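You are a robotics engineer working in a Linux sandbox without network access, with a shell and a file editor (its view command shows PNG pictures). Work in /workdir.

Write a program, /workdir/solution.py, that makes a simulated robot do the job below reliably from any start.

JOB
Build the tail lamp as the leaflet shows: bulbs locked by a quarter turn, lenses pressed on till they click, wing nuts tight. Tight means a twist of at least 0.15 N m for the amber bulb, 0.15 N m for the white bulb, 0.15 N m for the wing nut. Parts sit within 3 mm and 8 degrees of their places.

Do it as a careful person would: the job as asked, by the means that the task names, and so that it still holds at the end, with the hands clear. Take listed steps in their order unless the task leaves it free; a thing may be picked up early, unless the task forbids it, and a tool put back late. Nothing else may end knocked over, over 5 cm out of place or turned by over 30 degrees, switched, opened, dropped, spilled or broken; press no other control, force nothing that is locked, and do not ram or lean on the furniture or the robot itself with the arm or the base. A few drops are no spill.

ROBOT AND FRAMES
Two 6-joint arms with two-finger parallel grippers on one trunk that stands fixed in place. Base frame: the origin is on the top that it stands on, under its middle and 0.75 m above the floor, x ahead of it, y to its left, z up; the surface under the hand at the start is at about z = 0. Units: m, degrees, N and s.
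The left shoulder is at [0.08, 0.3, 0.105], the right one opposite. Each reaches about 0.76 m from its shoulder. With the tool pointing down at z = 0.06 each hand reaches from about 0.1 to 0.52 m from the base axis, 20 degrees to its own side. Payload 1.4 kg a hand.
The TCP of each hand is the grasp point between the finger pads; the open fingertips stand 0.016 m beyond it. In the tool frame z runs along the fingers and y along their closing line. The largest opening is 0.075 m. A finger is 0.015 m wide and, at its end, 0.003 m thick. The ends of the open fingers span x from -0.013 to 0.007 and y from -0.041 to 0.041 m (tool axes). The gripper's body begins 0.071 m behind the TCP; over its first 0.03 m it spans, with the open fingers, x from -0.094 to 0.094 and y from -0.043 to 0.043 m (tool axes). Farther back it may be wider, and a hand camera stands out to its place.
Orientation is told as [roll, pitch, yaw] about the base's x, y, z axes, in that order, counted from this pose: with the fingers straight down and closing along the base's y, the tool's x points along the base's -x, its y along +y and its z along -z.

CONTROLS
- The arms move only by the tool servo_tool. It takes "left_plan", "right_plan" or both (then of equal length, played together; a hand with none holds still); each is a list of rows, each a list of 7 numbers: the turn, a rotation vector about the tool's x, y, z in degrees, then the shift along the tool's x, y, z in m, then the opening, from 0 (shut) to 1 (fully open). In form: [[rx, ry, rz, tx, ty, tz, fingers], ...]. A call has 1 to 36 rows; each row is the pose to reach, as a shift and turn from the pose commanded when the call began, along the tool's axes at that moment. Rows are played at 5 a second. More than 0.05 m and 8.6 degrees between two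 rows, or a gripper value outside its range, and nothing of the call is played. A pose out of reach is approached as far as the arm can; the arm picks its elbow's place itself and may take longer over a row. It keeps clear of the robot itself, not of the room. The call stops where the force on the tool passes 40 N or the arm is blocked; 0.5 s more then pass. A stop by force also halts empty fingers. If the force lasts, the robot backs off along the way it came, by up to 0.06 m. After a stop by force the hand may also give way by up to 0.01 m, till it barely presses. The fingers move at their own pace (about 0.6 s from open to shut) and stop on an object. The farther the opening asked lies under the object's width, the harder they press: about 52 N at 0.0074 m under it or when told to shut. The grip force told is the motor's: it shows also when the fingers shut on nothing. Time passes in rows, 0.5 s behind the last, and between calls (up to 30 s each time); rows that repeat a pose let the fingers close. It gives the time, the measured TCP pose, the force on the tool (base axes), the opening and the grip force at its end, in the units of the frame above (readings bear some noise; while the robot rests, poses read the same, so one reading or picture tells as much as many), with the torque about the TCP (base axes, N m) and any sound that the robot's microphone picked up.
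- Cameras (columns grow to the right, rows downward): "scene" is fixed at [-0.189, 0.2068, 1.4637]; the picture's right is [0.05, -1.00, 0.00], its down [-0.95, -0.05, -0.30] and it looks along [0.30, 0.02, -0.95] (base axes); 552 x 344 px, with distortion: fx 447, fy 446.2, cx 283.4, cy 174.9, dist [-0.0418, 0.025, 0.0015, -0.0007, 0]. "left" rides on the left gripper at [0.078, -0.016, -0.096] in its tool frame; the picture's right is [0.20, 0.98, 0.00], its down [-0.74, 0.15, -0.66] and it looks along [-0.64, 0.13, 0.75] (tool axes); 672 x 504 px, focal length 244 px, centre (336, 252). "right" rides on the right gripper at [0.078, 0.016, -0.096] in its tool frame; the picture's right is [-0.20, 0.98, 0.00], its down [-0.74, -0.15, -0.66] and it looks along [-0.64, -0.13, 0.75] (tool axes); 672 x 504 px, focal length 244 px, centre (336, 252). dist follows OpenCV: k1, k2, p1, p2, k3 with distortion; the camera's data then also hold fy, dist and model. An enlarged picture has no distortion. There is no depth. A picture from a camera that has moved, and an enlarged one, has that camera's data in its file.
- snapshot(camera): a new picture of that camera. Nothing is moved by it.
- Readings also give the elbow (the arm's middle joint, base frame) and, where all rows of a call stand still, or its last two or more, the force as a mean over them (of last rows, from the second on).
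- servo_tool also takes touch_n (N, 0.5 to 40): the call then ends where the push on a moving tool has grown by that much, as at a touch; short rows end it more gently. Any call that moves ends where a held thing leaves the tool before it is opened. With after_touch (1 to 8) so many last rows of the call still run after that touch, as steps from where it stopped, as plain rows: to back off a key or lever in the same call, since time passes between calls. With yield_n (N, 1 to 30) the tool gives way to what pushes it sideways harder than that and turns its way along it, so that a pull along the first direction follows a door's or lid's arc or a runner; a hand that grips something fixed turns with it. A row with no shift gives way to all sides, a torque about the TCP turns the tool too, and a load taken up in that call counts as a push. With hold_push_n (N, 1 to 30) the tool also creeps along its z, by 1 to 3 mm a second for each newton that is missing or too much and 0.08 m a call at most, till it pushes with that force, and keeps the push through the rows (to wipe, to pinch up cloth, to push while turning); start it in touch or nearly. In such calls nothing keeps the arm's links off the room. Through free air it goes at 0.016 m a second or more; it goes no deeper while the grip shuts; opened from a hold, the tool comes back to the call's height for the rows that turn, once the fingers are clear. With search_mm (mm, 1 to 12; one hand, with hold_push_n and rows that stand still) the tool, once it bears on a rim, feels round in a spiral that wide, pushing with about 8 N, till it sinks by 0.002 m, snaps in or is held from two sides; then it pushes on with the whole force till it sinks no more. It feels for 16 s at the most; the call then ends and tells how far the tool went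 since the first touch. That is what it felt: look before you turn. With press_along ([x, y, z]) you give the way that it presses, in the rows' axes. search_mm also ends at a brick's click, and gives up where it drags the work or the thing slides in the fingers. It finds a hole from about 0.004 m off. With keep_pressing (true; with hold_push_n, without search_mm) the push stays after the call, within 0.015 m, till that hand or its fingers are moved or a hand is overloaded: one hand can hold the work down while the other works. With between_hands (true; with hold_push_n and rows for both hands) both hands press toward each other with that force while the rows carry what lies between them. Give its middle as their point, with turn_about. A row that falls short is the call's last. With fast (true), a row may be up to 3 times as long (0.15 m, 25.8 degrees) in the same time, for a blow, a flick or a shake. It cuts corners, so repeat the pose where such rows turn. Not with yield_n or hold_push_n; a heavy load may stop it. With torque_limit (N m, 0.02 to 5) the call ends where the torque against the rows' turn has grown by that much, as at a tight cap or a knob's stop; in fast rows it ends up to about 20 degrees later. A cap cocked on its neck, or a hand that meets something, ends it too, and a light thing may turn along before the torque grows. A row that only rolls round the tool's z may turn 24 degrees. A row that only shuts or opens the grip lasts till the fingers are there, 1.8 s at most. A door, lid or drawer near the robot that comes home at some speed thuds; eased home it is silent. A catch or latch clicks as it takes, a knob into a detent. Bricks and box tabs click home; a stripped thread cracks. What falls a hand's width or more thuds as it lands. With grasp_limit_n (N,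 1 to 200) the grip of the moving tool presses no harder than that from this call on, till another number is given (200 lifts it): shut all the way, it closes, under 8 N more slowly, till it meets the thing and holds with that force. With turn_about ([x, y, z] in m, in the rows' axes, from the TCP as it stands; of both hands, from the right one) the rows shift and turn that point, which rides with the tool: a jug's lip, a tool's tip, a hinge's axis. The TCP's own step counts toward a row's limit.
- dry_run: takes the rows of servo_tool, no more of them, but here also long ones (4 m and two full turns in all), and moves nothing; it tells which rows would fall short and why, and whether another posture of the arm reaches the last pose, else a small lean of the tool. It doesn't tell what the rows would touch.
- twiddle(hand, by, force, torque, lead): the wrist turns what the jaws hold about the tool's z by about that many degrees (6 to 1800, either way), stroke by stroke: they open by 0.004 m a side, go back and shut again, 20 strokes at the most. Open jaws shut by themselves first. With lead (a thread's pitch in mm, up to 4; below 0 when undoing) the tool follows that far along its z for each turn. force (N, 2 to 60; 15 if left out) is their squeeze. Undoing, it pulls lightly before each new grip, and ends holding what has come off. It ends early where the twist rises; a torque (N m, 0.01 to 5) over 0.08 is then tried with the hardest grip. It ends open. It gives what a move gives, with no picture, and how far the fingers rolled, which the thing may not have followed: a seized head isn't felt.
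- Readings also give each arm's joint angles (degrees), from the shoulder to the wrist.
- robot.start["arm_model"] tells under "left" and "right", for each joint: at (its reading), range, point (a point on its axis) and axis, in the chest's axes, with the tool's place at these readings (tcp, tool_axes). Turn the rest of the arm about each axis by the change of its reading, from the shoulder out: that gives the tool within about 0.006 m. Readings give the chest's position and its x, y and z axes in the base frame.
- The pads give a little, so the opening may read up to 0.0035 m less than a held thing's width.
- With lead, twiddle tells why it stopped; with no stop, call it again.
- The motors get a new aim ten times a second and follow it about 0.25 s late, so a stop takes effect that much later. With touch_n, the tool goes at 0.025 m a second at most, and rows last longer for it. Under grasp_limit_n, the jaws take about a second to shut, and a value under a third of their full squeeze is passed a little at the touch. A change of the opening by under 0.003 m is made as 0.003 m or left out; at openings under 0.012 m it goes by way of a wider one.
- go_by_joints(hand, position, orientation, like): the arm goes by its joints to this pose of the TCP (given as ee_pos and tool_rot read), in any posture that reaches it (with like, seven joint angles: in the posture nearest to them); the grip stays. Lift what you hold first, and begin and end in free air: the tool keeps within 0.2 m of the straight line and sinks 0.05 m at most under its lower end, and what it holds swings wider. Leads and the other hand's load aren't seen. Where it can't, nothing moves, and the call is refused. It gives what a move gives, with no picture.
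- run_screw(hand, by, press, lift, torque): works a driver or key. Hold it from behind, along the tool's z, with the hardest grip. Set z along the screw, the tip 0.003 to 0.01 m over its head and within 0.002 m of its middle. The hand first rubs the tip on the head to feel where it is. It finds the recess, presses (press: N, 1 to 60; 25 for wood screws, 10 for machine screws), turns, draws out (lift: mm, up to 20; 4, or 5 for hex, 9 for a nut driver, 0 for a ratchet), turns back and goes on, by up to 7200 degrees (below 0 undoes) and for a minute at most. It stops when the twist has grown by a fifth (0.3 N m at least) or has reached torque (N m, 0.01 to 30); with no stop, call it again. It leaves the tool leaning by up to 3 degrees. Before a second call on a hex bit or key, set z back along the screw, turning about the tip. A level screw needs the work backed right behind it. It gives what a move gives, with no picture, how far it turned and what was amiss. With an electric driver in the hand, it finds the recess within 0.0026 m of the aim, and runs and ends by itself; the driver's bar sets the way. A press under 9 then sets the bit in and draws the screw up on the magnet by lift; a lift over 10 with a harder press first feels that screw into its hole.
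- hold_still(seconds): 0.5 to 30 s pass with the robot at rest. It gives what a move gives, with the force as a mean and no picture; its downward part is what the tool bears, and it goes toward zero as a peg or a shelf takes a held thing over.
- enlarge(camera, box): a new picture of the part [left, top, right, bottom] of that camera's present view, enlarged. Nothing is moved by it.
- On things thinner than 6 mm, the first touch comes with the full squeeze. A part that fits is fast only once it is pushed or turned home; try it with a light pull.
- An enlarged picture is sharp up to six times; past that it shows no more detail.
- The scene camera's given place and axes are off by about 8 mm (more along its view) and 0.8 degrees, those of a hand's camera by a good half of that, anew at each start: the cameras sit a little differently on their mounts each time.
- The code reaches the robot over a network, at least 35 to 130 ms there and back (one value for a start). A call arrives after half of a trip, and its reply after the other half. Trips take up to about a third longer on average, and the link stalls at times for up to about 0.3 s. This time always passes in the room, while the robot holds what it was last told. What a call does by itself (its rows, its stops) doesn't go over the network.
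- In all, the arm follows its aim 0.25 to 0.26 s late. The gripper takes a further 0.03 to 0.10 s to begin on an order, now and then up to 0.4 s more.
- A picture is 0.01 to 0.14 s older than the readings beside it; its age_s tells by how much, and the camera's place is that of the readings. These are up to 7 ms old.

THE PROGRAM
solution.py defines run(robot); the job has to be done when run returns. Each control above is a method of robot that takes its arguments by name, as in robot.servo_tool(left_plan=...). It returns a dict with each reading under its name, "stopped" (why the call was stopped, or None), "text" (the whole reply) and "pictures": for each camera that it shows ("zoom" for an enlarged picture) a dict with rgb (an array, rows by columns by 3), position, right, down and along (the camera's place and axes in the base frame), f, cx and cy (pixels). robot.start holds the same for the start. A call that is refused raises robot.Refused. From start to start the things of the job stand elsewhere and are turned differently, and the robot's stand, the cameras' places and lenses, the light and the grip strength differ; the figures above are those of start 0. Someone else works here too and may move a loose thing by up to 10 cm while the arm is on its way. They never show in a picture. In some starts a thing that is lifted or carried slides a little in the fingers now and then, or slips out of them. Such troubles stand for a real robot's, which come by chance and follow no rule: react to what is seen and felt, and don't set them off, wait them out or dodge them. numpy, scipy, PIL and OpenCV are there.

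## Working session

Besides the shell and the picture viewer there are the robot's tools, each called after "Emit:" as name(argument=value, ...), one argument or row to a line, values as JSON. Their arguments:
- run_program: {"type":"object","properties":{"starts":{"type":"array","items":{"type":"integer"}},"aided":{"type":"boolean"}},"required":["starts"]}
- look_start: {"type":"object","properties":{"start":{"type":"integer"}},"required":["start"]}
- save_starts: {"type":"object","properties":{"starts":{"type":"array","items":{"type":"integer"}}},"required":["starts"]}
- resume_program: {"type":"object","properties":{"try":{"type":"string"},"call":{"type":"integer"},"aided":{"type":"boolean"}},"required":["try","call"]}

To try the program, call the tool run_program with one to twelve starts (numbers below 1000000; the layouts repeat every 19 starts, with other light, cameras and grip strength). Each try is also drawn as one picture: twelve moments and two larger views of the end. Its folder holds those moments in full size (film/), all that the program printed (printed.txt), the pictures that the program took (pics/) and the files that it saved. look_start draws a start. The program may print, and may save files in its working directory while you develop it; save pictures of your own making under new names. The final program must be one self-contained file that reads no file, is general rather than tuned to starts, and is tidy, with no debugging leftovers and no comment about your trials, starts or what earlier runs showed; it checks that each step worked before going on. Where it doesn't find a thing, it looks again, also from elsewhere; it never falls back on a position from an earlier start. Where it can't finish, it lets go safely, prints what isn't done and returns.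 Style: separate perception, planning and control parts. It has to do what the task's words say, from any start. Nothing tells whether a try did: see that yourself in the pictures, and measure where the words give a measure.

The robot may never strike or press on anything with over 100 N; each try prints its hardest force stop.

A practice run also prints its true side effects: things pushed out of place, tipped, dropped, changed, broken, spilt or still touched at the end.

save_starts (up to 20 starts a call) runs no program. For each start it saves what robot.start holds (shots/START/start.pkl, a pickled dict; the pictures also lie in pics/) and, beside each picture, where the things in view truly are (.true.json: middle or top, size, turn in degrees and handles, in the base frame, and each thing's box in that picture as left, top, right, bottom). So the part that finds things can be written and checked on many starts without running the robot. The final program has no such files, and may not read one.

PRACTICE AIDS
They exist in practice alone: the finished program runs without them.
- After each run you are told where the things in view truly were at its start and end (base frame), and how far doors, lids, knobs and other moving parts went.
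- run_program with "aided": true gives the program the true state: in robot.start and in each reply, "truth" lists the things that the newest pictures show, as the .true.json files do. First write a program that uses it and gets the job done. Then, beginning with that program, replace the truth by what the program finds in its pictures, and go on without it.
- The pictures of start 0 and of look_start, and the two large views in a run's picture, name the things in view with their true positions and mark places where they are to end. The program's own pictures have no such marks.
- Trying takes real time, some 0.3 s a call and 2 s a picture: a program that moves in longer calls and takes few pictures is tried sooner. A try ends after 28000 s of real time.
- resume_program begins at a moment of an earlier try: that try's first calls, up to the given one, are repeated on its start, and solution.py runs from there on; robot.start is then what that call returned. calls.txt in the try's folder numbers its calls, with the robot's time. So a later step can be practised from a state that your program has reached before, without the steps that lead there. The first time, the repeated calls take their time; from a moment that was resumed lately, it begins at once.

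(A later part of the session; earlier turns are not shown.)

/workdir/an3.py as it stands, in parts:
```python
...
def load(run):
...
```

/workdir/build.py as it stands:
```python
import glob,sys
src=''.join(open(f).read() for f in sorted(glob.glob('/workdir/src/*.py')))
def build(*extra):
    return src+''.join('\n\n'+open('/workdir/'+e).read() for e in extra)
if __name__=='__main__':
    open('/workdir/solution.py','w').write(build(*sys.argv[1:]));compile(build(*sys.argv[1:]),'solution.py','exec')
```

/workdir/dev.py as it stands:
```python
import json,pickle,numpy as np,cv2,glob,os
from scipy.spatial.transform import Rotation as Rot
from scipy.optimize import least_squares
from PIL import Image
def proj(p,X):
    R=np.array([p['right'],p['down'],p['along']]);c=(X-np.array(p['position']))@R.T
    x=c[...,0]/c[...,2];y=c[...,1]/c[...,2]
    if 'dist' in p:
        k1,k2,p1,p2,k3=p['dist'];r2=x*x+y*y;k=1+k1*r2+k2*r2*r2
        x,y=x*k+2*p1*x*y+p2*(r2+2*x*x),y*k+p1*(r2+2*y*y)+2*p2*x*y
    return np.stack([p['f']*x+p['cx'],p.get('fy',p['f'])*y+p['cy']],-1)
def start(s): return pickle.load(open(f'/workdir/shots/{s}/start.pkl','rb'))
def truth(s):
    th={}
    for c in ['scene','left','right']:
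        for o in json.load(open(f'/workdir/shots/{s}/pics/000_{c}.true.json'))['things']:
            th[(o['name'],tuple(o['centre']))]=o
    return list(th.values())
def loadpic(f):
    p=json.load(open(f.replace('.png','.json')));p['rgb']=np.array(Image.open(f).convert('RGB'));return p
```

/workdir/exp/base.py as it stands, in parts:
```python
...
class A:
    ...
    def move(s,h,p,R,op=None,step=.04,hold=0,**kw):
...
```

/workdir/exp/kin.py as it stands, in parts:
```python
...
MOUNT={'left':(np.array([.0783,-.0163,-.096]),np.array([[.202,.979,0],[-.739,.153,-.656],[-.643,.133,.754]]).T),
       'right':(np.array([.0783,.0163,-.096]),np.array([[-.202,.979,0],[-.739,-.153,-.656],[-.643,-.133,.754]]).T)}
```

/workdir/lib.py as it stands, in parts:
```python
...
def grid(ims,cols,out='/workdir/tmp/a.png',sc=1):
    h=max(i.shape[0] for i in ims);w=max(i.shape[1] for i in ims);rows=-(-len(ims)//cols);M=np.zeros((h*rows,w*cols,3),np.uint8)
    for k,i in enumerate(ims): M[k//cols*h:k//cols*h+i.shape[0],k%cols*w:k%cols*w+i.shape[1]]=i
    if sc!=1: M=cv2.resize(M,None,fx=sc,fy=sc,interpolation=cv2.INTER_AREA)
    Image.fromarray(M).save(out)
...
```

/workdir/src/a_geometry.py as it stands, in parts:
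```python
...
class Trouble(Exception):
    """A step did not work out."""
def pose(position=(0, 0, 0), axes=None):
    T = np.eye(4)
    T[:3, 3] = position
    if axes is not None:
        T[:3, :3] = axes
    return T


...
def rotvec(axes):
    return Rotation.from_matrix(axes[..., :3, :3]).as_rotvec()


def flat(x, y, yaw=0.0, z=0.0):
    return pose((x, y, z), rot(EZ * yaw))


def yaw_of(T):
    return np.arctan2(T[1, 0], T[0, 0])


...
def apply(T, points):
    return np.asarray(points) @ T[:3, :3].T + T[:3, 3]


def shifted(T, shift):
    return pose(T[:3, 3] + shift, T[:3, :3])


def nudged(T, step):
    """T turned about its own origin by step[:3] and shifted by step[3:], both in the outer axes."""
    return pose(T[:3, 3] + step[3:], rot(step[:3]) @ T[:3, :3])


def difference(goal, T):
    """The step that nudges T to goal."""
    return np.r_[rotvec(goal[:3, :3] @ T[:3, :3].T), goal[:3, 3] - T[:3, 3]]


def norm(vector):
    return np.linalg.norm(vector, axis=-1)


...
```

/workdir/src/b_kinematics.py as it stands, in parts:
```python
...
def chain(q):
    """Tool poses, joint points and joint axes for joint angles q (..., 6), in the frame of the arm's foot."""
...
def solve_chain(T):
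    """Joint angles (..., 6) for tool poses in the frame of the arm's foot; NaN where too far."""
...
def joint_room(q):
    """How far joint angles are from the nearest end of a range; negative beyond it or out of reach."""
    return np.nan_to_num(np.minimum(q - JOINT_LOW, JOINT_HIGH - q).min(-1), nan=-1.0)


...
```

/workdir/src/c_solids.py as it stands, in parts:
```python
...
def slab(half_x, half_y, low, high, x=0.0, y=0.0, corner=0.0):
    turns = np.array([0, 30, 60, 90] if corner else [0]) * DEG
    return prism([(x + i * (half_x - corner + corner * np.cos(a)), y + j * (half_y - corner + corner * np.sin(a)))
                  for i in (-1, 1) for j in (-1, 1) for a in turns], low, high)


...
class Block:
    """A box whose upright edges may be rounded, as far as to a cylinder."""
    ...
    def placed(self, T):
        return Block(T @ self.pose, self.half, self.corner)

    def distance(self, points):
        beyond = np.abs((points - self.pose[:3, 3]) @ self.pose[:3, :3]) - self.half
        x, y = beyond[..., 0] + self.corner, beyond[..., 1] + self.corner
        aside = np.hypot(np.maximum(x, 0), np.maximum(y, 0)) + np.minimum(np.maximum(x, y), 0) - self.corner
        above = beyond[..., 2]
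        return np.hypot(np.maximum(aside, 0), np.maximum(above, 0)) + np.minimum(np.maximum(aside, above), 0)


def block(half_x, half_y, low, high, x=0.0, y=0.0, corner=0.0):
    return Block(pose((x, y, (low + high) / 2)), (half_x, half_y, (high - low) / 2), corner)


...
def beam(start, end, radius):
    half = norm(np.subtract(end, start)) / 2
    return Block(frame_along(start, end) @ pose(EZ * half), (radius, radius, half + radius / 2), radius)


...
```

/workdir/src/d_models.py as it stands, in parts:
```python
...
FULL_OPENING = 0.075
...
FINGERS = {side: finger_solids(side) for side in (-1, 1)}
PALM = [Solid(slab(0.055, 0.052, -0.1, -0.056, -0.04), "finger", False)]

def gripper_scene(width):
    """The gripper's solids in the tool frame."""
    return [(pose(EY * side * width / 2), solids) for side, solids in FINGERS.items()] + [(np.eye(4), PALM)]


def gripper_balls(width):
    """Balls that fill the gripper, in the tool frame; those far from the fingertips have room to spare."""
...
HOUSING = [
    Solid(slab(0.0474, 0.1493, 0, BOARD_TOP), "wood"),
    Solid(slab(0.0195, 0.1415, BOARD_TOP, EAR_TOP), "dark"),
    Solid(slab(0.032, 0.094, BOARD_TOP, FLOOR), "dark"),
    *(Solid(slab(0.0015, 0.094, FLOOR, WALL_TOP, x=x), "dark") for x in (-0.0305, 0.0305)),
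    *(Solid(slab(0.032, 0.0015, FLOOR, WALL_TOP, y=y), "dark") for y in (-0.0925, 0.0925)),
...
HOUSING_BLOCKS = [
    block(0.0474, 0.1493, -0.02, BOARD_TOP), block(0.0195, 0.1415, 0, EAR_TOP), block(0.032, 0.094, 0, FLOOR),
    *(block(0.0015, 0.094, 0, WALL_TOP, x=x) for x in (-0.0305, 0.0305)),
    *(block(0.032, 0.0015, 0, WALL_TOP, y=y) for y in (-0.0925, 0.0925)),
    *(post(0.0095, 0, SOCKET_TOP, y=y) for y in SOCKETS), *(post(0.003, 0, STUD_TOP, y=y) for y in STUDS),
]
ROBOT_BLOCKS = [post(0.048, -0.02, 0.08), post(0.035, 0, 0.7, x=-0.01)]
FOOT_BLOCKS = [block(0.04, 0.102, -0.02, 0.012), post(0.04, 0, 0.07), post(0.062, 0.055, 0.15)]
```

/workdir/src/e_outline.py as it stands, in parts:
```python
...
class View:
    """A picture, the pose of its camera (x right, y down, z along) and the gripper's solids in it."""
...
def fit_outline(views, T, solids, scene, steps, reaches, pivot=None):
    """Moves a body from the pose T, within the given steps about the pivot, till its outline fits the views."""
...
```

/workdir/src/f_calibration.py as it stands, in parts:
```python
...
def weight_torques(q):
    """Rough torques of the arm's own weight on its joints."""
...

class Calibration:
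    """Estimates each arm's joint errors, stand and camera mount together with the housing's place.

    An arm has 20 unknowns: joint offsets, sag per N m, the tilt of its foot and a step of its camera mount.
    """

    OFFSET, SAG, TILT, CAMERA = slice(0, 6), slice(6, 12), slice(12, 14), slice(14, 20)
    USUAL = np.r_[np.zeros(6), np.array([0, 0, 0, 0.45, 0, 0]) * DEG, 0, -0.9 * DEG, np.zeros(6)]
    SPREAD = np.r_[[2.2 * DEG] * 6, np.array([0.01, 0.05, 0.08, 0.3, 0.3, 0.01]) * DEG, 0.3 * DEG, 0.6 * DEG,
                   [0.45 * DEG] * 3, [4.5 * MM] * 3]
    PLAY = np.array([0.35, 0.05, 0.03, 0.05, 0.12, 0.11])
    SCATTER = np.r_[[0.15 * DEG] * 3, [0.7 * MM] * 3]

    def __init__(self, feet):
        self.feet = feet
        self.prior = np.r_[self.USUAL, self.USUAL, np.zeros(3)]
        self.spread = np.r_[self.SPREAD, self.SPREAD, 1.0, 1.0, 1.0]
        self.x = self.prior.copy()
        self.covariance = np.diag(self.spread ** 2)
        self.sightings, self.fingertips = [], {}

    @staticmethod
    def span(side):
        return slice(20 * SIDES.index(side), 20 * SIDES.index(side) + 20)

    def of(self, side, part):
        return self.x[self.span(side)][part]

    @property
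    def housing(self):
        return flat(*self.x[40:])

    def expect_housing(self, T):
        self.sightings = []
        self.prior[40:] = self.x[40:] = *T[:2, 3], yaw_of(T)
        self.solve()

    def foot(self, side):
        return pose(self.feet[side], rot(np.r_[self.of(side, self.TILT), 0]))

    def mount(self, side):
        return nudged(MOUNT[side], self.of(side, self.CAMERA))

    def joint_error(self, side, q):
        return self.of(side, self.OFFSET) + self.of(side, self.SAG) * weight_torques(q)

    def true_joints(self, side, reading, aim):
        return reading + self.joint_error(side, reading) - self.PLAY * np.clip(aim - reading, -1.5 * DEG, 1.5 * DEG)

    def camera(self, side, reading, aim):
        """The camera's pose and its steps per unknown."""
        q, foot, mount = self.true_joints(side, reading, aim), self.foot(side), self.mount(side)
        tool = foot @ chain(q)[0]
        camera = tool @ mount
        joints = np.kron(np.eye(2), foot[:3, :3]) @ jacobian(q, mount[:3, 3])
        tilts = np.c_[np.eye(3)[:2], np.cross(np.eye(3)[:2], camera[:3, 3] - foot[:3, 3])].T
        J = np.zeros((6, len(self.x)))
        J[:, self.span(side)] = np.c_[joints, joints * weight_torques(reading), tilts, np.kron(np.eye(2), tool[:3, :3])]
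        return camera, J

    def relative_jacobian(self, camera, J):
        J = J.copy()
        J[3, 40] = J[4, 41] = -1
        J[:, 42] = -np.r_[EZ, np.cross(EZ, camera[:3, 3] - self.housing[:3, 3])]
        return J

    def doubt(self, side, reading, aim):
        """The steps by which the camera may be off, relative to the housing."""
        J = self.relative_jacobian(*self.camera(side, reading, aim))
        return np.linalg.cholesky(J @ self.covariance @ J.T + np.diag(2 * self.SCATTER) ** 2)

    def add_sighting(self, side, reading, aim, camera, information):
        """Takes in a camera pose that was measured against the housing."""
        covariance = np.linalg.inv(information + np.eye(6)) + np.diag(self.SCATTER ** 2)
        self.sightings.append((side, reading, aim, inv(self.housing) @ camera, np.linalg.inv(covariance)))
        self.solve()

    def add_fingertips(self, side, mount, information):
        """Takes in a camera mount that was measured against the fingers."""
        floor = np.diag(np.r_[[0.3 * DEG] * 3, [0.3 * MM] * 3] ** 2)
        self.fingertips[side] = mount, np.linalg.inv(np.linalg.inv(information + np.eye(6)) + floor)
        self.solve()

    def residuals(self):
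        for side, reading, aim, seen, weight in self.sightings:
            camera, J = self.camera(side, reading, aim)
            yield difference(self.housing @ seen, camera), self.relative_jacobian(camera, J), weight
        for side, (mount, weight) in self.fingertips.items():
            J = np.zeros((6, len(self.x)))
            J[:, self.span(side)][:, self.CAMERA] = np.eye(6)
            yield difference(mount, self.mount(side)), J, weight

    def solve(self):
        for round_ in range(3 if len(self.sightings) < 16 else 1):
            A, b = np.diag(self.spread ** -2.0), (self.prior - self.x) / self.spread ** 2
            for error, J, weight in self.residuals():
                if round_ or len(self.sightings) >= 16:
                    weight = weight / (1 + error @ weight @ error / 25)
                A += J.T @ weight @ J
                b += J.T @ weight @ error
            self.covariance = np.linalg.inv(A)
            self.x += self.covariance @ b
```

View /workdir/tmp/a.png

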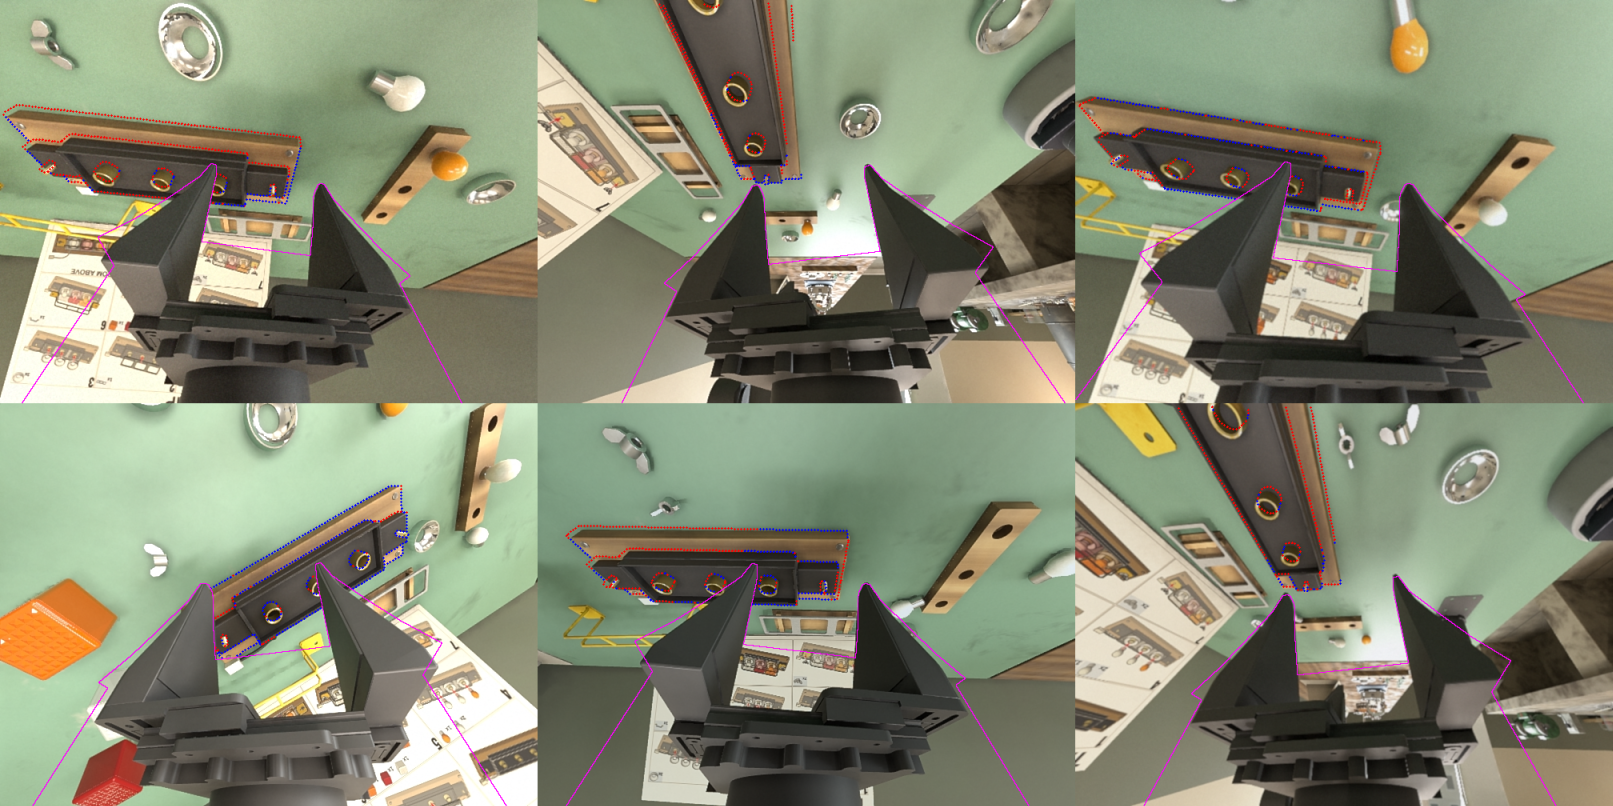

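```bash
cd /workdir; python3 - <<'EOF'
import re
p='src/f_calibration.py';s=open(p).read()
i=s.index('class Calibration:')
s=s[:i]+'''class Calibration:
    """Estimates the errors of both arms and the robot's place in the housing's frame.

    An arm has 20 unknowns: joint offsets, sag per N m, the tilt of its foot and a step of its camera mount.
    The last three unknowns are the x, y and yaw of the robot's base.
    """

    OFFSET, SAG, TILT, CAMERA = slice(0, 6), slice(6, 12), slice(12, 14), slice(14, 20)
    USUAL = np.r_[np.zeros(6), np.array([0, 0.03, 0.01, 0.42, 0.4, 0]) * DEG, 0, -0.9 * DEG, np.zeros(6)]
    SPREAD = np.r_[np.array([1.5, 1.2, 1.2, 1.8, 2.2, 3.0]) * DEG, np.array([0.01, 0.04, 0.05, 0.15, 0.2, 0.01]) * DEG,
                   0.3 * DEG, 0.6 * DEG, [0.4 * DEG] * 3, [4.5 * MM] * 3]
    PLAY = np.array([0.35, 0.05, 0.03, 0.05, 0.12, 0.11])
    SCATTER = np.r_[[0.15 * DEG] * 3, [0.7 * MM] * 3]

    def __init__(self, feet):
        self.feet = feet
        self.prior = np.r_[self.USUAL, self.USUAL, np.zeros(3)]
        self.spread = np.r_[self.SPREAD, self.SPREAD, 0.03, 0.03, 4 * DEG]
        self.x = self.prior.copy()
        self.covariance = np.diag(self.spread ** 2)
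        self.sightings, self.fingertips = [], {}

    @staticmethod
    def span(side):
        return slice(20 * SIDES.index(side), 20 * SIDES.index(side) + 20)

    def of(self, side, part):
        return self.x[self.span(side)][part]

    @property
    def base(self):
        return flat(*self.x[40:])

    def start_from(self, base):
        self.sightings = []
        self.prior[40:] = *base[:2, 3], yaw_of(base)
        self.x = self.prior.copy()
        self.solve()

    def foot(self, side):
        return self.base @ pose(self.feet[side], rot(np.r_[self.of(side, self.TILT), 0]))

    def mount(self, side):
        return nudged(MOUNT[side], self.of(side, self.CAMERA))

    def joint_error(self, side, q):
        return self.of(side, self.OFFSET) + self.of(side, self.SAG) * weight_torques(q)

    def true_joints(self, side, reading, aim):
        return reading + self.joint_error(side, reading) - self.PLAY * np.clip(aim - reading, -1.2 * DEG, 1.2 * DEG)

    def camera(self, side, reading, aim):
        """The camera's pose and its steps per unknown."""
        q, foot, mount = self.true_joints(side, reading, aim), self.foot(side), self.mount(side)
        tool = foot @ chain(q)[0]
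        camera = tool @ mount
        joints = np.kron(np.eye(2), foot[:3, :3]) @ jacobian(q, mount[:3, 3])
        level = self.base[:3, :2].T
        tilts = np.c_[level, np.cross(level, camera[:3, 3] - foot[:3, 3])].T
        J = np.zeros((6, len(self.x)))
        J[:, self.span(side)] = np.c_[joints, joints * weight_torques(reading), tilts, np.kron(np.eye(2), tool[:3, :3])]
        J[3, 40] = J[4, 41] = 1
        J[:, 42] = np.r_[EZ, np.cross(EZ, camera[:3, 3] - self.base[:3, 3])]
        return camera, J

    def doubt(self, side, reading, aim):
        """The steps by which the camera may be off."""
        J = self.camera(side, reading, aim)[1]
        return np.linalg.cholesky(J @ self.covariance @ J.T + np.diag(2 * self.SCATTER) ** 2)

    def add_sighting(self, side, reading, aim, camera, information):
        """Takes in a camera pose that was measured against the housing."""
        covariance = np.linalg.inv(information + np.eye(6)) + np.diag(self.SCATTER ** 2)
        self.sightings.append((side, reading, aim, camera, np.linalg.inv(covariance)))
        self.solve()

    def add_fingertips(self, side, mount, information):
        """Takes in a camera mount that was measured against the fingers."""
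        floor = np.diag(np.r_[[0.3 * DEG] * 3, [0.3 * MM] * 3] ** 2)
        self.fingertips[side] = mount, np.linalg.inv(np.linalg.inv(information + np.eye(6)) + floor)
        self.solve()

    def residuals(self):
        for side, reading, aim, seen, weight in self.sightings:
            camera, J = self.camera(side, reading, aim)
            yield difference(seen, camera), J, weight
        for side, (mount, weight) in self.fingertips.items():
            J = np.zeros((6, len(self.x)))
            J[:, self.span(side)][:, self.CAMERA] = np.eye(6)
            yield difference(mount, self.mount(side)), J, weight

    def solve(self):
        for robust in (False, True, True) if len(self.sightings) < 20 else (True,):
            A, b = np.diag(self.spread ** -2.0), (self.prior - self.x) / self.spread ** 2
            for error, J, weight in self.residuals():
                weight = weight / (1 + robust * error @ weight @ error / 25)
                A += J.T @ weight @ J
                b += J.T @ weight @ error
            self.covariance = np.linalg.inv(A)
            self.x += self.covariance @ b
'''
open(p,'w').write(s)
p='src/d_models.py';s=open(p).read()
s=s.replace('slab(0.055, 0.052, -0.1, -0.056, -0.04)','slab(0.045, 0.056, -0.1, -0.064, -0.04)')
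open(p,'w').write(s)
EOF
cat > src/m_arm.py <<'EOF'


# ======================================================================================
# Control: one soft arm
# ======================================================================================

class Interrupted(Trouble):
    """The robot ended a move early."""


class Arm:
    """Moves an arm in true joint angles.

    The robot is only told shifts, so the aim of the motors is kept here. A joint rests short of its aim by
    its friction; that slack is learnt and added to every move. A force is made by aiming beyond the contact.
    """

    STIFFNESS = np.array([80.0, 80.0, 80.0, 17.0, 17.0, 17.0])
    FRICTION = np.array([0.7, 1.0, 0.95, 0.9, 0.85, 1.1]) * DEG

    def __init__(self, robot, side, calibration):
        self.robot, self.side, self.calibration = robot, side, calibration
        self.friction = {way: self.FRICTION.copy() for way in (-1, 1)}
        self.opening = FULL_OPENING
        self.correction = np.eye(4)
        self.load = None
        self.read(robot.start)
        self.aim, self.aim_known = self.reading.copy(), False

    # ---- state

    def read(self, reply):
        """Takes the readings; the tool's pose is finer than the joint angles and refines them."""
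        angles = np.delete(reply[self.side + "_joint angles"], 2)
        q = (angles - JOINT_ZERO) * JOINT_SIGN[self.side] * DEG
        tool = pose(np.subtract(reply[self.side + "_ee_pos"], self.calibration.feet[self.side]),
                    Rotation.from_euler("xyz", reply[self.side + "_tool_rot"], degrees=True).as_matrix() @ TOOL_DOWN)
        scale = np.array([1, 1, 1, 10, 10, 10])
        J, error = jacobian(q) * scale[:, None], difference(tool, chain(q)[0]) * scale
        self.reading = q + np.linalg.solve(J.T @ J + np.eye(6), J.T @ error)
        self.width = reply[self.side + "_width"]
        self.force = np.array(reply[self.side + "_ft_force"])
        self.torque = np.array(reply[self.side + "_torque"])
        self.said = reply.get("text", "")

    @property
    def foot(self):
        return self.correction @ self.calibration.foot(self.side)

    @property
    def joints(self):
        return self.calibration.true_joints(self.side, self.reading, self.aim)

    @property
    def tool(self):
        return self.foot @ chain(self.joints)[0]

    @property
    def slack(self):
        return self.aim - self.motor_angles(self.joints)

    def motor_angles(self, q):
        return q - self.calibration.joint_error(self.side, q)

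    def joints_for(self, tools):
        return solve_chain(inv(self.foot) @ tools)

    def jacobian(self, point=None):
        return np.kron(np.eye(2), self.foot[:3, :3]) @ jacobian(self.joints, point)

    # ---- aims

    def take_aim(self):
        """Sets the motors' aim to a known one, where the arm stands."""
        if self.aim_known:
            return
        aim = np.clip(self.reading, JOINT_LOW + DEG, JOINT_HIGH - DEG)
        tool = chain(aim)[0]
        try:
            self.read(self.robot.go_by_joints(
                hand=self.side, position=(tool[:3, 3] + self.calibration.feet[self.side]).tolist(),
                orientation=Rotation.from_matrix(tool[:3, :3] @ TOOL_DOWN).as_euler("xyz", degrees=True).tolist()))
            self.aim, self.aim_known = aim, True
        except self.robot.Refused:
            pass

    def rows_through(self, aims, pace, turn):
        """The aims of the rows that lead through these aims, easing in and out."""
        corners = np.clip(np.vstack([self.aim, aims]), JOINT_LOW + 0.3 * DEG, JOINT_HIGH - 0.3 * DEG)
        fine = np.vstack([corners[:1]] + [np.linspace(a, b, 9)[1:] for a, b in zip(corners, corners[1:])])
        T = chain(fine)[0]
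        turned = norm(rotvec(T[1:, :3, :3] @ T[:-1, :3, :3].transpose(0, 2, 1)))
        moved = np.maximum(norm(np.diff(T[:, :3, 3], axis=0)), 0.2 * np.abs(np.diff(fine, axis=0)).max(1))
        run = np.r_[0, np.cumsum(np.maximum(moved / pace, turned / turn) + 1e-9)]
        count = int(np.ceil(run[-1])) + (run[-1] > 2)
        steps = np.ones(count)
        steps[[0, -1]] = 0.5
        at = np.cumsum(steps) / steps.sum() * run[-1]
        return np.stack([np.interp(at, run, column) for column in fine.T], 1)

    def play(self, rows, **options):
        """Plays one row for each aim."""
        for first in range(0, len(rows), 20):
            part = rows[first:first + 20]
            steps = inv(chain(self.aim)[0]) @ chain(part)[0]
            plan = np.c_[rotvec(steps) / DEG, steps[:, :3, 3], np.full(len(part), self.opening / FULL_OPENING)]
            reply = self.robot.servo_tool(**{self.side + "_plan": plan.tolist()}, **options)
            self.read(reply)
            self.aim = np.array(part[-1])
            if reply["stopped"]:
                self.aim, self.aim_known = self.reading.copy(), False
                raise Interrupted(reply["stopped"])

    def steer(self, aims, pace=0.03, turn=7 * DEG, rest=1):
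        rows = self.rows_through(np.atleast_2d(aims), pace, turn)
        self.play(np.vstack([rows] + [rows[-1]] * rest))

    def grip(self, opening, force=200):
        self.opening = float(np.clip(opening, 0, FULL_OPENING))
        self.play([self.aim] * 3, grasp_limit_n=force)

    def relax(self):
        """Takes all push off the joints."""
        self.steer(self.motor_angles(self.joints), pace=0.012)

    # ---- moves

    def friction_toward(self, way):
        return np.where(way > 0, self.friction[1], -self.friction[-1])

    def learn_friction(self, way, moved):
        slack = self.slack
        for sign in (-1, 1):
            usable = (way == sign) & (moved * sign > 0.1 * DEG) & (np.abs(slack * sign - self.FRICTION) < 0.8 * DEG)
            self.friction[sign][usable] += 0.6 * (slack * sign - self.friction[sign])[usable]

    def follow(self, path, pace=0.03, turn=7 * DEG, rest=1, learn=True):
        """Moves through the joint angles of a path, leading each joint by its friction."""
        start = anchor = last = self.joints
        slack, way, aims = self.slack, np.zeros(6), []
        for q in path:
            going = np.abs(q - anchor) > 0.15 * DEG
            turning = going & (np.sign(q - anchor) != way)
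            way, anchor = np.where(going, np.sign(q - anchor), way), np.where(going, q, anchor)
            if turning.any():
                start = np.where(turning, last, start)
                slack = np.where(turning, self.friction_toward(way), slack)
                aims.append(self.motor_angles(last) + np.where(turning, 0.8, 1) * slack)
            aims.append(self.motor_angles(q) + slack)
            last = q
        self.steer(aims, pace, turn, rest)
        if learn:
            self.learn_friction(way, self.joints - start)

    def line_to(self, goal, step=0.006):
        """Joint angles along the straight way of the tool to a pose."""
        start = self.tool
        change = difference(goal, start)
        count = int(max(norm(change[3:]) / step, norm(change[:3]) / (4 * DEG))) + 1
        path = self.joints_for(np.array([nudged(start, change * k / count) for k in range(1, count + 1)]))
        if np.isnan(path).any() or np.abs(np.diff(np.vstack([self.joints, path]), axis=0)).max() > 25 * DEG:
            raise Trouble("the way is out of reach")
        return path

    def glide(self, goal, pace=0.012, **options):
        self.follow(self.line_to(goal), pace, **options)

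    def nudge(self, change):
        """Turns joints by small angles; those that are not to turn are left alone."""
        before, slack, way = self.joints, self.slack, np.sign(change)
        lead = way * np.maximum(way * self.friction_toward(way) - 0.1 * DEG, way * slack)
        self.steer(np.where(way != 0, self.motor_angles(before + change) + lead, self.aim), rest=2)
        self.learn_friction(way, self.joints - before)

    def settle(self, goal, point=(0, 0, 0), tolerance=0.5 * MM, height=1.5 * MM, heading=1.0 * DEG, tries=6):
        """Brings a point that rides with the tool to where it lies when the tool is at the goal.

        The heavy joints cannot make small steps, so the wrist makes up for what they leave over.
        """
        scale = np.array([1 / (2.5 * DEG), 1 / (2.5 * DEG), 1 / heading, 1 / tolerance, 1 / tolerance, 1 / height])
        for attempt in range(tries + 1):
            error = difference(goal @ pose(point), self.tool @ pose(point)) * scale
            if max(norm(error[3:5]), np.abs(error).max()) < 1 or attempt == tries:
                return max(norm(error[3:5]), np.abs(error).max()) < 1
            J = self.jacobian(point) * scale[:, None]
            least = np.array([0.3, 0.25, 0.3, 0.06, 0.08, 0.25]) * DEG
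            for joints in ([3, 4, 5], [1, 3, 4, 5], [0, 1, 2, 3, 4, 5]):
                change = np.zeros(6)
                change[joints] = np.linalg.lstsq(J[:, joints], error, rcond=None)[0]
                if np.abs(error - J @ change).max() < 0.7:
                    break
            if np.abs(change).max() > 12 * DEG:
                raise Trouble("the arm is far from where it should be")
            self.nudge(np.where(np.abs(change) > least / 2, change, 0))
EOF
cat > src/k_paths.py <<'EOF'


# ======================================================================================
# Planning: keeping clear
# ======================================================================================

def tool_axes(yaw, lean=0.0):
    """Fingers down, turned by yaw, then leant about the closing line; a positive lean lowers the camera."""
    return rot(EZ * yaw) @ TOOL_DOWN @ rot(EY * -lean)


def perch(swing, radius, height, lean=0.0, roll=0.0):
    """Joint angles for the wrist standing over a place in the arm's own plane."""
    q = solve_chain(pose((radius, 0, height), tool_axes(0, lean)))
    q[0], q[5] = swing, roll
    return q


def arm_blocks(arm):
    T, points, _ = chain(arm.joints)
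    points, tool = apply(arm.foot, points), arm.foot @ T
    return [beam(a, b, 0.05) for a, b in zip(points[1:4], points[2:5])] + [
        Block(tool @ pose((-0.005, 0, -0.09)), (0.11, 0.07, 0.11), 0.03)]


class Space:
    """The room that one arm has, with its present opening and load, among a list of blocks."""

    TRAVEL_GAP = 0.014

    def __init__(self, arm, blocks, width, load=None):
        self.arm, self.foot, self.blocks = arm, arm.foot, blocks
        self.balls = gripper_balls(width) if load is None else np.vstack([gripper_balls(width), load])
        self.offset = arm.calibration.of(arm.side, Calibration.OFFSET)
        self.centres = np.array([piece.pose[:3, 3] for piece in blocks])
        self.extents = np.array([np.abs(piece.pose[:3, :3]) @ piece.half for piece in blocks])

    def room(self, q):
        """How far the joints are from their ends and the elbow from being straight."""
        return np.minimum(joint_room(q - self.offset), np.nan_to_num(q[..., 2] - 22 * DEG, nan=-1))

    def gaps(self, q, enough=0.04):
        """The least distance to anything for each row of joint angles, up to what is enough."""
        T, points, axes = chain(q)
        hand = self.balls[:, :3] @ T[:, :3, :3].transpose(0, 2, 1) + T[:, None, :3, 3]
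        shares = np.array([0, 0.25, 0.5, 0.75, 1.0])[:, None]
        links = np.concatenate([points[:, 2:3] + shares * (points[:, 3:4] - points[:, 2:3]), points[:, 4:5],
                                points[:, 4:5] + 0.045 * axes[:, 4:5]], 1)
        centres = apply(self.foot, np.concatenate([hand, links], 1))
        radii = np.r_[self.balls[:, 3], [0.045] * 7]
        upper = (points[:, 2] - points[:, 1])[:, None]
        along = np.clip(((hand - points[:, 1:2]) * upper).sum(-1) / UPPER_ARM[2] ** 2, 0, 1)
        own = norm(hand - points[:, 1:2] - along[..., None] * upper) - self.balls[:, 3] - 0.042
        gap = np.minimum(np.minimum((centres[..., 2] - radii).min(1), own.min(1)), enough)
        low, high = (centres - radii[:, None]).min(1), (centres + radii[:, None]).max(1)
        for piece, centre, extent in zip(self.blocks, self.centres, self.extents):
            near = np.flatnonzero(np.maximum(low - centre - extent, centre - extent - high).max(1) < gap)
            if len(near):
                gap[near] = np.minimum(gap[near], (piece.distance(centres[near]) - radii).min(1))
        return gap

    def passable(self, a, b, ends):
        """Whether the straight joint move is free; near an end of the journey less room is asked."""
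        count = int(np.abs((b - a) * (0.55, 0.5, 0.4, 0.3, 0.22, 0.15)).sum() / 0.012) + 2
        q = np.linspace(a, b, count)
        asked = np.full(count, self.TRAVEL_GAP)
        for end, gap in ends:
            asked = np.minimum(asked, gap - 1.5 * MM + 0.03 * np.abs(q - end).max(1))
        return (self.gaps(q, self.TRAVEL_GAP + MM) >= asked).all()

    def path(self, start, goal):
        """Joint angles to pass on a free way, by a lazy search over perches; None if there is none."""
        ends = list(zip((start, goal), self.gaps(np.array([start, goal]))))
        if self.passable(start, goal, ends):
            return [goal]
        random = np.random.default_rng(1)
        nodes = [solve_chain(shifted(chain(q)[0], EZ * rise)) for q in (start, goal) for rise in (0.02, 0.05, 0.08)]
        for _ in range(90):
            between = start + (goal - start) * np.clip(random.uniform(-0.3, 1.3), 0, 1)
            lean = max(0, random.uniform(-0.6, 0.9))
            nodes.append(perch(between[0] + random.normal(0, 0.15), random.uniform(0.15, 0.4) + 0.1 * lean,
                               random.uniform(0.13, 0.18) + 0.14 * lean, lean, between[5] * random.choice([1, 1, 0])))
        nodes = np.array(nodes)
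        nodes = nodes[self.room(nodes) > 2 * DEG]
        nodes = np.vstack([start, goal, nodes[self.gaps(nodes) > self.TRAVEL_GAP]])
        cost = norm((nodes[:, None] - nodes) * (1, 1, 1, 0.6, 0.5, 0.4)) + 0.1
        queue, came_from, checks = [(0.0, 0.0, 0, 0)], {}, 0
        while queue and checks < 500:
            _, spent, node, before = heapq.heappop(queue)
            if node in came_from:
                continue
            checks += 1
            if node and not self.passable(nodes[before], nodes[node], ends):
                continue
            came_from[node] = before
            if node == 1:
                way = [1]
                while came_from[way[-1]]:
                    way.append(came_from[way[-1]])
                return list(nodes[way[::-1]])
            for other in range(1, len(nodes)):
                if other not in came_from:
                    total = spent + cost[node, other]
                    heapq.heappush(queue, (total + 1.5 * cost[other, 1], total, other, node))
        return None
EOF
cat > exp/x0.py <<'EOF'
import pickle,time
np.set_printoptions(precision=2,suppress=True,linewidth=170)
K6=np.array([57.3]*3+[1e3]*3)
FEET={'left':np.array((.06,.3,0)),'right':np.array((.06,-.3,0))}
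class X:
    def __init__(s,robot):
        s.robot=robot;s.C=Calibration(FEET);s.arms={h:Arm(robot,h,s.C) for h in SIDES};s.log=[];s.out=open('out.txt','w')
        s.tr=robot.start['truth'];se=[o for o in s.tr if o['name']=='lens seal'][0]
        s.H=flat(*se['centre'][:2],np.radians(se['yaw']+90))@pose((-.125,-.115,0));s.C.start_from(inv(s.H))
    def p(s,*a): print(*a,file=s.out,flush=True)
    def things(s,name): return [inv(s.H)@flat(*o['centre'][:2],o['yaw']*DEG) for o in s.tr if o['name'].endswith(name)]
    def blocks(s,arm):
        B=list(HOUSING_BLOCKS)+[b.placed(s.C.base) for b in ROBOT_BLOCKS]+[b.placed(s.C.foot(h)) for h in SIDES for b in FOOT_BLOCKS]
        B+=arm_blocks(s.arms['left' if arm.side=='right' else 'right'])+[block(.1,.3,0,.27,.275,0)]
        for o in s.tr: B.append(block(max(o['size'])/2,max(o['size'][1],.03)/2,0,o['foot_top_z'][1]).placed(inv(s.H)@flat(*o['centre'][:2],o['yaw']*DEG)))
        return B
    def space(s,arm): return Space(arm,s.blocks(arm),max(arm.width,arm.opening))
    def travel(s,arm,q):
        arm.take_aim();arm.correction=np.eye(4);t=time.process_time();path=s.space(arm).path(arm.joints,q)
        if path is None: s.p('no path');return False
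        t=time.process_time()-t;arm.follow(path,rest=2)
        s.p('travel',arm.side,len(path),round(t,2),'err',difference(arm.foot@chain(q)[0],arm.tool)*K6,'slack',arm.slack/DEG);return True
    def shoot(s,arm,around=None,size=.1,tag=''):
        cam=s.C.camera(arm.side,arm.reading,arm.aim)[0]
        if around is None: p=s.robot.snapshot(camera=arm.side)['pictures'][arm.side]
        else:
            l=apply(inv(arm.correction@cam),around);c=l[:2]/l[2]*244+(336,252);w=np.clip(size/l[2]*244,112,672)/2;c=np.clip(c,(w,.75*w),(672-w,504-.75*w))
            p=s.robot.enlarge(camera=arm.side,box=[int(v) for v in(c[0]-w,c[1]-.75*w,c[0]+w,c[1]+.75*w)])['pictures']['zoom']
        v=View(p,arm.correction@cam,[(inv(s.C.mount(arm.side))@T,so) for T,so in gripper_scene(arm.width)])
        s.log.append(dict(pic=dict(p),side=arm.side,reading=arm.reading.copy(),aim=arm.aim.copy(),width=arm.width,tag=tag,around=around));return v
    def locate(s,arm,v,tag=''):
        h=arm.side;n=sum(k[0]==h for k in s.C.sightings);cam=v.pose
        f=fit_outline([v],np.eye(4),HOUSING,[],s.C.doubt(h,arm.reading,arm.aim)*1.5,(40,20,10,5,4) if n<4 else (12,5,4),cam[:3,3])
        s.p('  locate',f.count,round(f.score,2),f.step*K6)
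        if f.score>.5 and f.count>80: v.pose=inv(f.pose)@cam;s.C.add_sighting(h,arm.reading,arm.aim,v.pose,f.information)
    def looks(s,arm,point,dist,n,leans=(0,.3,-.25)):
        Ts=np.array([pose(np.array(point)-d*R[:,2],R) for y in np.arange(0,360,15)*DEG for l in leans for d in dist for R in[tool_axes(y,l)]])
        q=arm.joints_for(Ts);S=s.space(arm);q=q[S.room(q)>5*DEG]
        if not len(q): return []
        q=q[S.gaps(q)>.02]
        if not len(q): return []
        pick=[int(np.argmin(norm(q-arm.joints)))]
        while len(pick)<min(n,len(q)): pick.append(int(np.argmax(norm((q[:,None]-q[pick])*(1,1,1,1,1,.5)).min(1))))
        return sorted(q[pick],key=lambda q:q[5]*np.sign(-arm.joints[5]+1e-9))
    def park(s,arm): s.travel(arm,perch((.5 if arm.side=='left' else -.5),.2,.17))
    def save(s): pickle.dump(dict(log=s.log,C=s.C.__dict__,H=s.H,tr=s.tr),open('log.pkl','wb'))
EOF
cat > exp/x1.py <<'EOF'
def run(robot):
    x=X(robot)
    try:
        for a in x.arms.values(): x.park(a)
        for h,arm in x.arms.items():
            for q in x.looks(arm,(0,.06 if h=='left' else -.06,.03),(.11,.14,.2),7,(0,.35,.7)):
                if x.travel(arm,q): x.locate(arm,x.shoot(arm,tag='housing'));x.shoot(arm,(0,.06 if h=='left' else -.06,.03),.2,'housing')
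            x.shoot(arm,apply(arm.tool,(0,0,0)),.11,'fingers')
            todo=[('seal',x.things('lens seal')[0],.22,.01),('holder',flat(0,.295),.22,.01),('guard',x.things('guard')[0],.36,.03)]+[(n,T,.08,.01) for n in('bulb','nut','reflector') for T in x.things(n)]+[('lens',T,.14,.03) for T in x.things(' lens')]
            for n,T,size,z in todo:
                p=T[:3,3]+EZ*z;d={k:norm(p-x.C.foot(k)[:3,3]) for k in SIDES}
                if min(d,key=d.get)!=h: continue
                for q in x.looks(arm,p,(.1,.14) if n=='guard' else (.07,.1),{'guard':6,'seal':4,'nut':4}.get(n,3),(0,.4,.7,-.3)):
                    if x.travel(arm,q):
                        x.locate(arm,x.shoot(arm,tag='wide'));x.shoot(arm,p,size,n)
                        if n=='guard':
                            for e in(-1,1): x.shoot(arm,apply(T,(e*.115,0,.02)),.13,n)
            q=x.looks(arm,(-.05,.1 if h=='left' else -.1,.03),(.1,),1,(0,))[0];x.travel(arm,q);T=arm.tool;rng=np.random.default_rng(0)
            for k in range(6):
                G=shifted(T,rng.uniform(-.01,.01,3));arm.glide(G);x.p('glide',difference(G,arm.tool)*K6)
                for i in range(6):
                    if arm.settle(G,(0,0,.03),tries=1): x.p('   ok',i,difference(G@pose((0,0,.03)),arm.tool@pose((0,0,.03)))*K6);break
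                    x.p('   ..',difference(G@pose((0,0,.03)),arm.tool@pose((0,0,.03)))*K6)
            x.park(arm)
    finally: x.save()
EOF
python3 build.py exp/x0.py exp/x1.py
```

```text
(no output)
```

Emit:
run_program(
  starts=[17,4],
  aided=true,
)

```text
start 17: the program ran to its end; ended at 318 s after 260 calls; force stops 0; side effects: none; picture: runs/008_start17/film.png
truly, at the start (base frame, m): lens seal middle [0.455, 0.095, 0.014], turned -90.0 degrees; reflector middle [0.127, -0.094, 0.007], turned -162.0 degrees; reflector middle [0.479, 0.256, 0.007], turned -113.0 degrees; reflector middle [0.141, -0.012, 0.007], turned 15.0 degrees; wire guard middle [0.435, -0.196, 0.032], turned -86.0 degrees; amber bulb middle [0.243, 0.372, 0.011], turned 152.0 degrees; white bulb middle [0.322, 0.373, 0.011], turned 46.0 degrees; white bulb middle [0.398, 0.233, 0.011], turned -179.0 degrees; amber lens middle [0.305, -0.319, 0.026], turned -134.0 degrees; red lens middle [0.317, -0.466, 0.026], turned -62.0 degrees; white lens middle [0.194, -0.177, 0.026], turned -82.0 degrees; wing nut middle [0.254, -0.049, 0.009], turned -77.0 degrees; wing nut middle [0.209, -0.054, 0.007], turned 27.0 degrees; slider block middle [0.42, -0.545, 0.009], turned -90.0 degrees; slider block middle [0.36, -0.545, 0.009], turned -90.0 degrees; cross pin middle [0.281, -0.545, 0.015], turned -90.0 degrees
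truly, at the end (base frame, m): lens seal middle [0.455, 0.095, 0.014], turned -90.0 degrees; reflector middle [0.127, -0.094, 0.007], turned -162.0 degrees; reflector middle [0.479, 0.256, 0.007], turned -113.0 degrees; reflector middle [0.141, -0.012, 0.007], turned 15.0 degrees; wire guard middle [0.435, -0.196, 0.032], turned -86.0 degrees; amber bulb middle [0.243, 0.372, 0.011], turned 152.0 degrees; white bulb middle [0.322, 0.373, 0.011], turned 46.0 degrees; white bulb middle [0.398, 0.233, 0.011], turned -179.0 degrees; amber lens middle [0.305, -0.319, 0.026], turned -134.0 degrees; red lens middle [0.317, -0.466, 0.026], turned -62.0 degrees; white lens middle [0.194, -0.177, 0.026], turned -82.0 degrees; wing nut middle [0.254, -0.049, 0.009], turned -77.0 degrees; wing nut middle [0.209, -0.054, 0.007], turned 27.0 degrees; cross pin middle [0.281, -0.545, 0.015], turned -90.0 degrees; slider block middle [0.36, -0.545, 0.009], turned -90.0 degrees; slider block middle [0.42, -0.545, 0.009], turned -90.0 degrees

start 4: the program ran to its end; ended at 320 s after 277 calls; force stops 0; side effects: none; picture: runs/008_start4/film.png
truly, at the start (base frame, m): lens seal middle [0.455, 0.195, 0.014], turned -90.0 degrees; reflector middle [0.376, 0.28, 0.007], turned 146.0 degrees; reflector middle [0.111, 0.023, 0.007], turned 127.0 degrees; reflector middle [0.169, 0.102, 0.007], turned 70.0 degrees; wire guard middle [0.445, -0.063, 0.032], turned -96.0 degrees; amber bulb middle [0.193, 0.227, 0.011], turned 152.0 degrees; white bulb middle [0.33, 0.375, 0.027], turned -90.0 degrees; white bulb middle [0.441, 0.396, 0.011], turned 93.0 degrees; amber lens middle [0.231, -0.156, 0.026], turned 92.0 degrees; red lens middle [0.44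, -0.288, 0.026], turned -5.0 degrees; white lens middle [0.342, -0.177, 0.026], turned -115.0 degrees; wing nut middle [0.226, -0.054, 0.007], turned -28.0 degrees; wing nut middle [0.153, -0.153, 0.007], turned -46.0 degrees; slider block middle [0.42, -0.445, 0.009], turned -90.0 degrees; slider block middle [0.36, -0.445, 0.009], turned -90.0 degrees; cross pin middle [0.281, -0.445, 0.015], turned -90.0 degrees
truly, at the end (base frame, m): lens seal middle [0.455, 0.195, 0.014], turned -90.0 degrees; reflector middle [0.376, 0.28, 0.007], turned 146.0 degrees; reflector middle [0.111, 0.023, 0.007], turned 127.0 degrees; reflector middle [0.169, 0.102, 0.007], turned 70.0 degrees; wire guard middle [0.445, -0.063, 0.032], turned -96.0 degrees; amber bulb middle [0.193, 0.227, 0.011], turned 152.0 degrees; white bulb middle [0.33, 0.375, 0.027], turned -90.0 degrees; white bulb middle [0.441, 0.396, 0.011], turned 93.0 degrees; red lens middle [0.44, -0.288, 0.026], turned -5.0 degrees; white lens middle [0.342, -0.177, 0.026], turned -115.0 degrees; wing nut middle [0.226, -0.054, 0.007], turned -28.0 degrees; cross pin middle [0.281, -0.445, 0.015], turned -90.0 degrees; slider block middle [0.36, -0.445, 0.009], turned -90.0 degrees; rubber boot middle [0.28, -0.55, 0.025], turned -90.0 degrees; slider block middle [0.42, -0.445, 0.009], turned -90.0 degrees; boot band middle [0.4, -0.545, 0.005], turned -90.0 degrees
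```

```bash
cd /workdir; head -22 runs/008_start17/out.txt; grep -c 'no path' runs/008_start17/out.txt; grep -A45 -m1 glide runs/008_start17/out.txt | grep -v -e travel -e locate | head -34; grep travel runs/008_start4/out.txt | awk '{print $3,$4}' | sort | uniq -c | sort -rn | head -5
```

```text
travel left 1 0.0 err [-0.08 -0.36  0.14  2.63 -2.03 -0.65] slack [ 0.18 -0.99  1.05  0.51  0.6   0.43]
travel right 1 0.0 err [-0.25 -0.33 -0.28  2.27  0.27 -0.32] slack [-0.39 -0.97  0.93  0.47 -0.91 -0.51]
travel left 1 0.0 err [ 0.56 -0.11  0.08  2.22  2.88 -0.1 ] slack [-0.35  1.18 -1.1  -0.56 -0.4   0.97]
  locate 350 0.76 [ 0.01  3.35  4.47 -0.25 18.3  -8.98]
travel left 1 0.0 err [-0.98 -0.52  0.01  0.82 -1.29  3.67] slack [ 0.57 -1.42  0.93 -0.9  -1.32 -0.91]
  locate 293 0.93 [ 0.81  1.28 -0.82  3.1  -5.24  0.76]
travel left 1 0.0 err [ 0.24 -0.29 -0.22 -0.06 -1.09 -0.62] slack [-0.89 -1.25  1.08 -1.1   1.08 -0.99]
  locate 279 0.89 [ 0.06  0.47 -0.4  -0.24  3.12 -1.13]
travel left 1 0.0 err [-0.3   0.01 -0.47 -0.81  0.    2.68] slack [-0.66  1.04 -1.58  1.15  0.52 -0.55]
  locate 294 0.93 [ 0.   -0.19  0.02 -1.26  1.9  -0.88]
travel left 1 0.0 err [ 0.24 -0.32  0.11 -0.32 -0.02 -1.19] slack [-1.04 -1.25  1.34 -1.28  1.28 -0.85]
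  locate 368 0.91 [0.09 0.78 0.25 1.32 0.22 3.15]
travel left 1 0.0 err [ 0.31 -0.17  0.3   1.82  1.19 -1.68] slack [ 0.65  1.2  -1.23  0.74 -0.67 -0.94]
  locate 328 0.93 [ 0.5   0.1   0.07 -0.15 -3.84  0.65]
travel left 1 0.0 err [  2.21   0.95   0.29   2.88   1.8  -10.92] slack [-0.41  0.9   0.85 -0.72  1.09 -0.58]
  locate 366 0.86 [ 0.11 -0.2  -0.09 -0.12 -0.69 -0.38]
travel left 1 0.0 err [ 0.38  0.24  0.12 -0.46 -0.68 -1.  ] slack [ 0.44  1.75 -2.01 -0.12  1.19  0.52]
  locate 116 0.71 [-0.85 -0.65  0.18 -0.11 -0.62  2.67]
travel left 1 0.01 err [-0.71 -0.8   0.13  2.66 -0.54  2.91] slack [ 0.7  -1.68  1.2  -1.3  -0.91  0.69]
  locate 106 0.55 [ 0.08 -0.1   0.15  0.6   2.34 -1.38]
travel left 1 0.0 err [ 0.1   0.2   0.03 -0.38  1.56  0.75] slack [ 0.8   1.46 -1.42  1.21 -0.93  0.82]
  locate 85 0.87 [-0.06  0.06  0.1   0.75  1.08 -2.02]
0
glide [ 0.04  0.1  -0.42 -1.36  0.46  0.65]
   .. [ 0.25 -0.4   0.21  0.65  0.43  0.94]
   .. [-0.45 -0.42 -0.16  1.25 -1.86  1.27]
   .. [-0.29 -0.4  -0.09  1.26 -0.91  1.26]
   .. [ 0.41  0.45 -0.07 -1.78  1.33  0.05]
   ok 4 [ 0.05  0.1  -0.01 -0.11 -0.37 -0.04]
glide [ 0.09 -0.06  0.27  0.29  0.74  0.04]
   .. [-0.49 -0.02  0.18  0.61 -1.58  0.1 ]
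   .. [-0.39 -0.02  0.21  0.66 -1.21  0.14]
   ok 2 [-0.29  0.14 -0.33 -0.21 -0.27  0.24]
glide [ 0.13 -0.03 -0.11 -0.18  0.15 -0.25]
   ok 0 [ 0.13 -0.03 -0.11 -0.17  0.22 -0.25]
glide [0.21 0.2  0.02 0.58 0.85 0.05]
   .. [ 0.03  0.19  0.35  0.63 -0.04  0.59]
   .. [-0.31 -0.19  0.19  0.08 -0.77  3.41]
   .. [-0.04 -0.02 -0.08 -0.06 -0.66  1.58]
   .. [ 0.17  0.3  -0.2  -0.35 -0.38  0.03]
   ok 4 [ 0.37  0.25 -0.04 -0.17 -0.01 -0.34]
glide [ 0.36  0.11  0.11 -0.65  0.21  0.95]
   ok 0 [ 0.12 -0.21  0.13 -0.06  0.05  0.75]
glide [ 0.14  0.17  0.09 -0.4  -0.11 -0.7 ]
   ok 0 [ 0.14  0.17  0.09 -0.49 -0.04 -0.7 ]
     41 1 0.0
     15 1 0.01
      7 2 0.02
      2 2 0.04
      2 2 0.03
```

```bash
cd /workdir; cat > t3.py <<'EOF'
from lib import *
def loadrun(r):
    D=pickle.load(open(f'runs/{r}/log.pkl','rb'));C=Calibration({});C.__dict__.update(D['C']);D['C']=C
    for d in D['log']:
        d['view']=View(d['pic'],C.camera(d['side'],d['reading'],d['aim'])[0],[(inv(C.mount(d['side']))@T,s) for T,s in gripper_scene(d['width'])])
    return D
if __name__=='__main__':
    D=pickle.load(open(f'runs/{sys.argv[1]}/log.pkl','rb'));ims=[d['pic']['rgb'] for d in D['log'] if d['tag'] in sys.argv[2].split(',')]
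    print(len(ims));grid(ims[:int(sys.argv[3])],int(sys.argv[4]),sc=float(sys.argv[5]))
EOF
python3 t3.py 008_start17 nut 8 4 .6; cp tmp/a.png tmp/b.png;python3 t3.py 008_start4 guard 12 4 .6
```

```text
8
18
```

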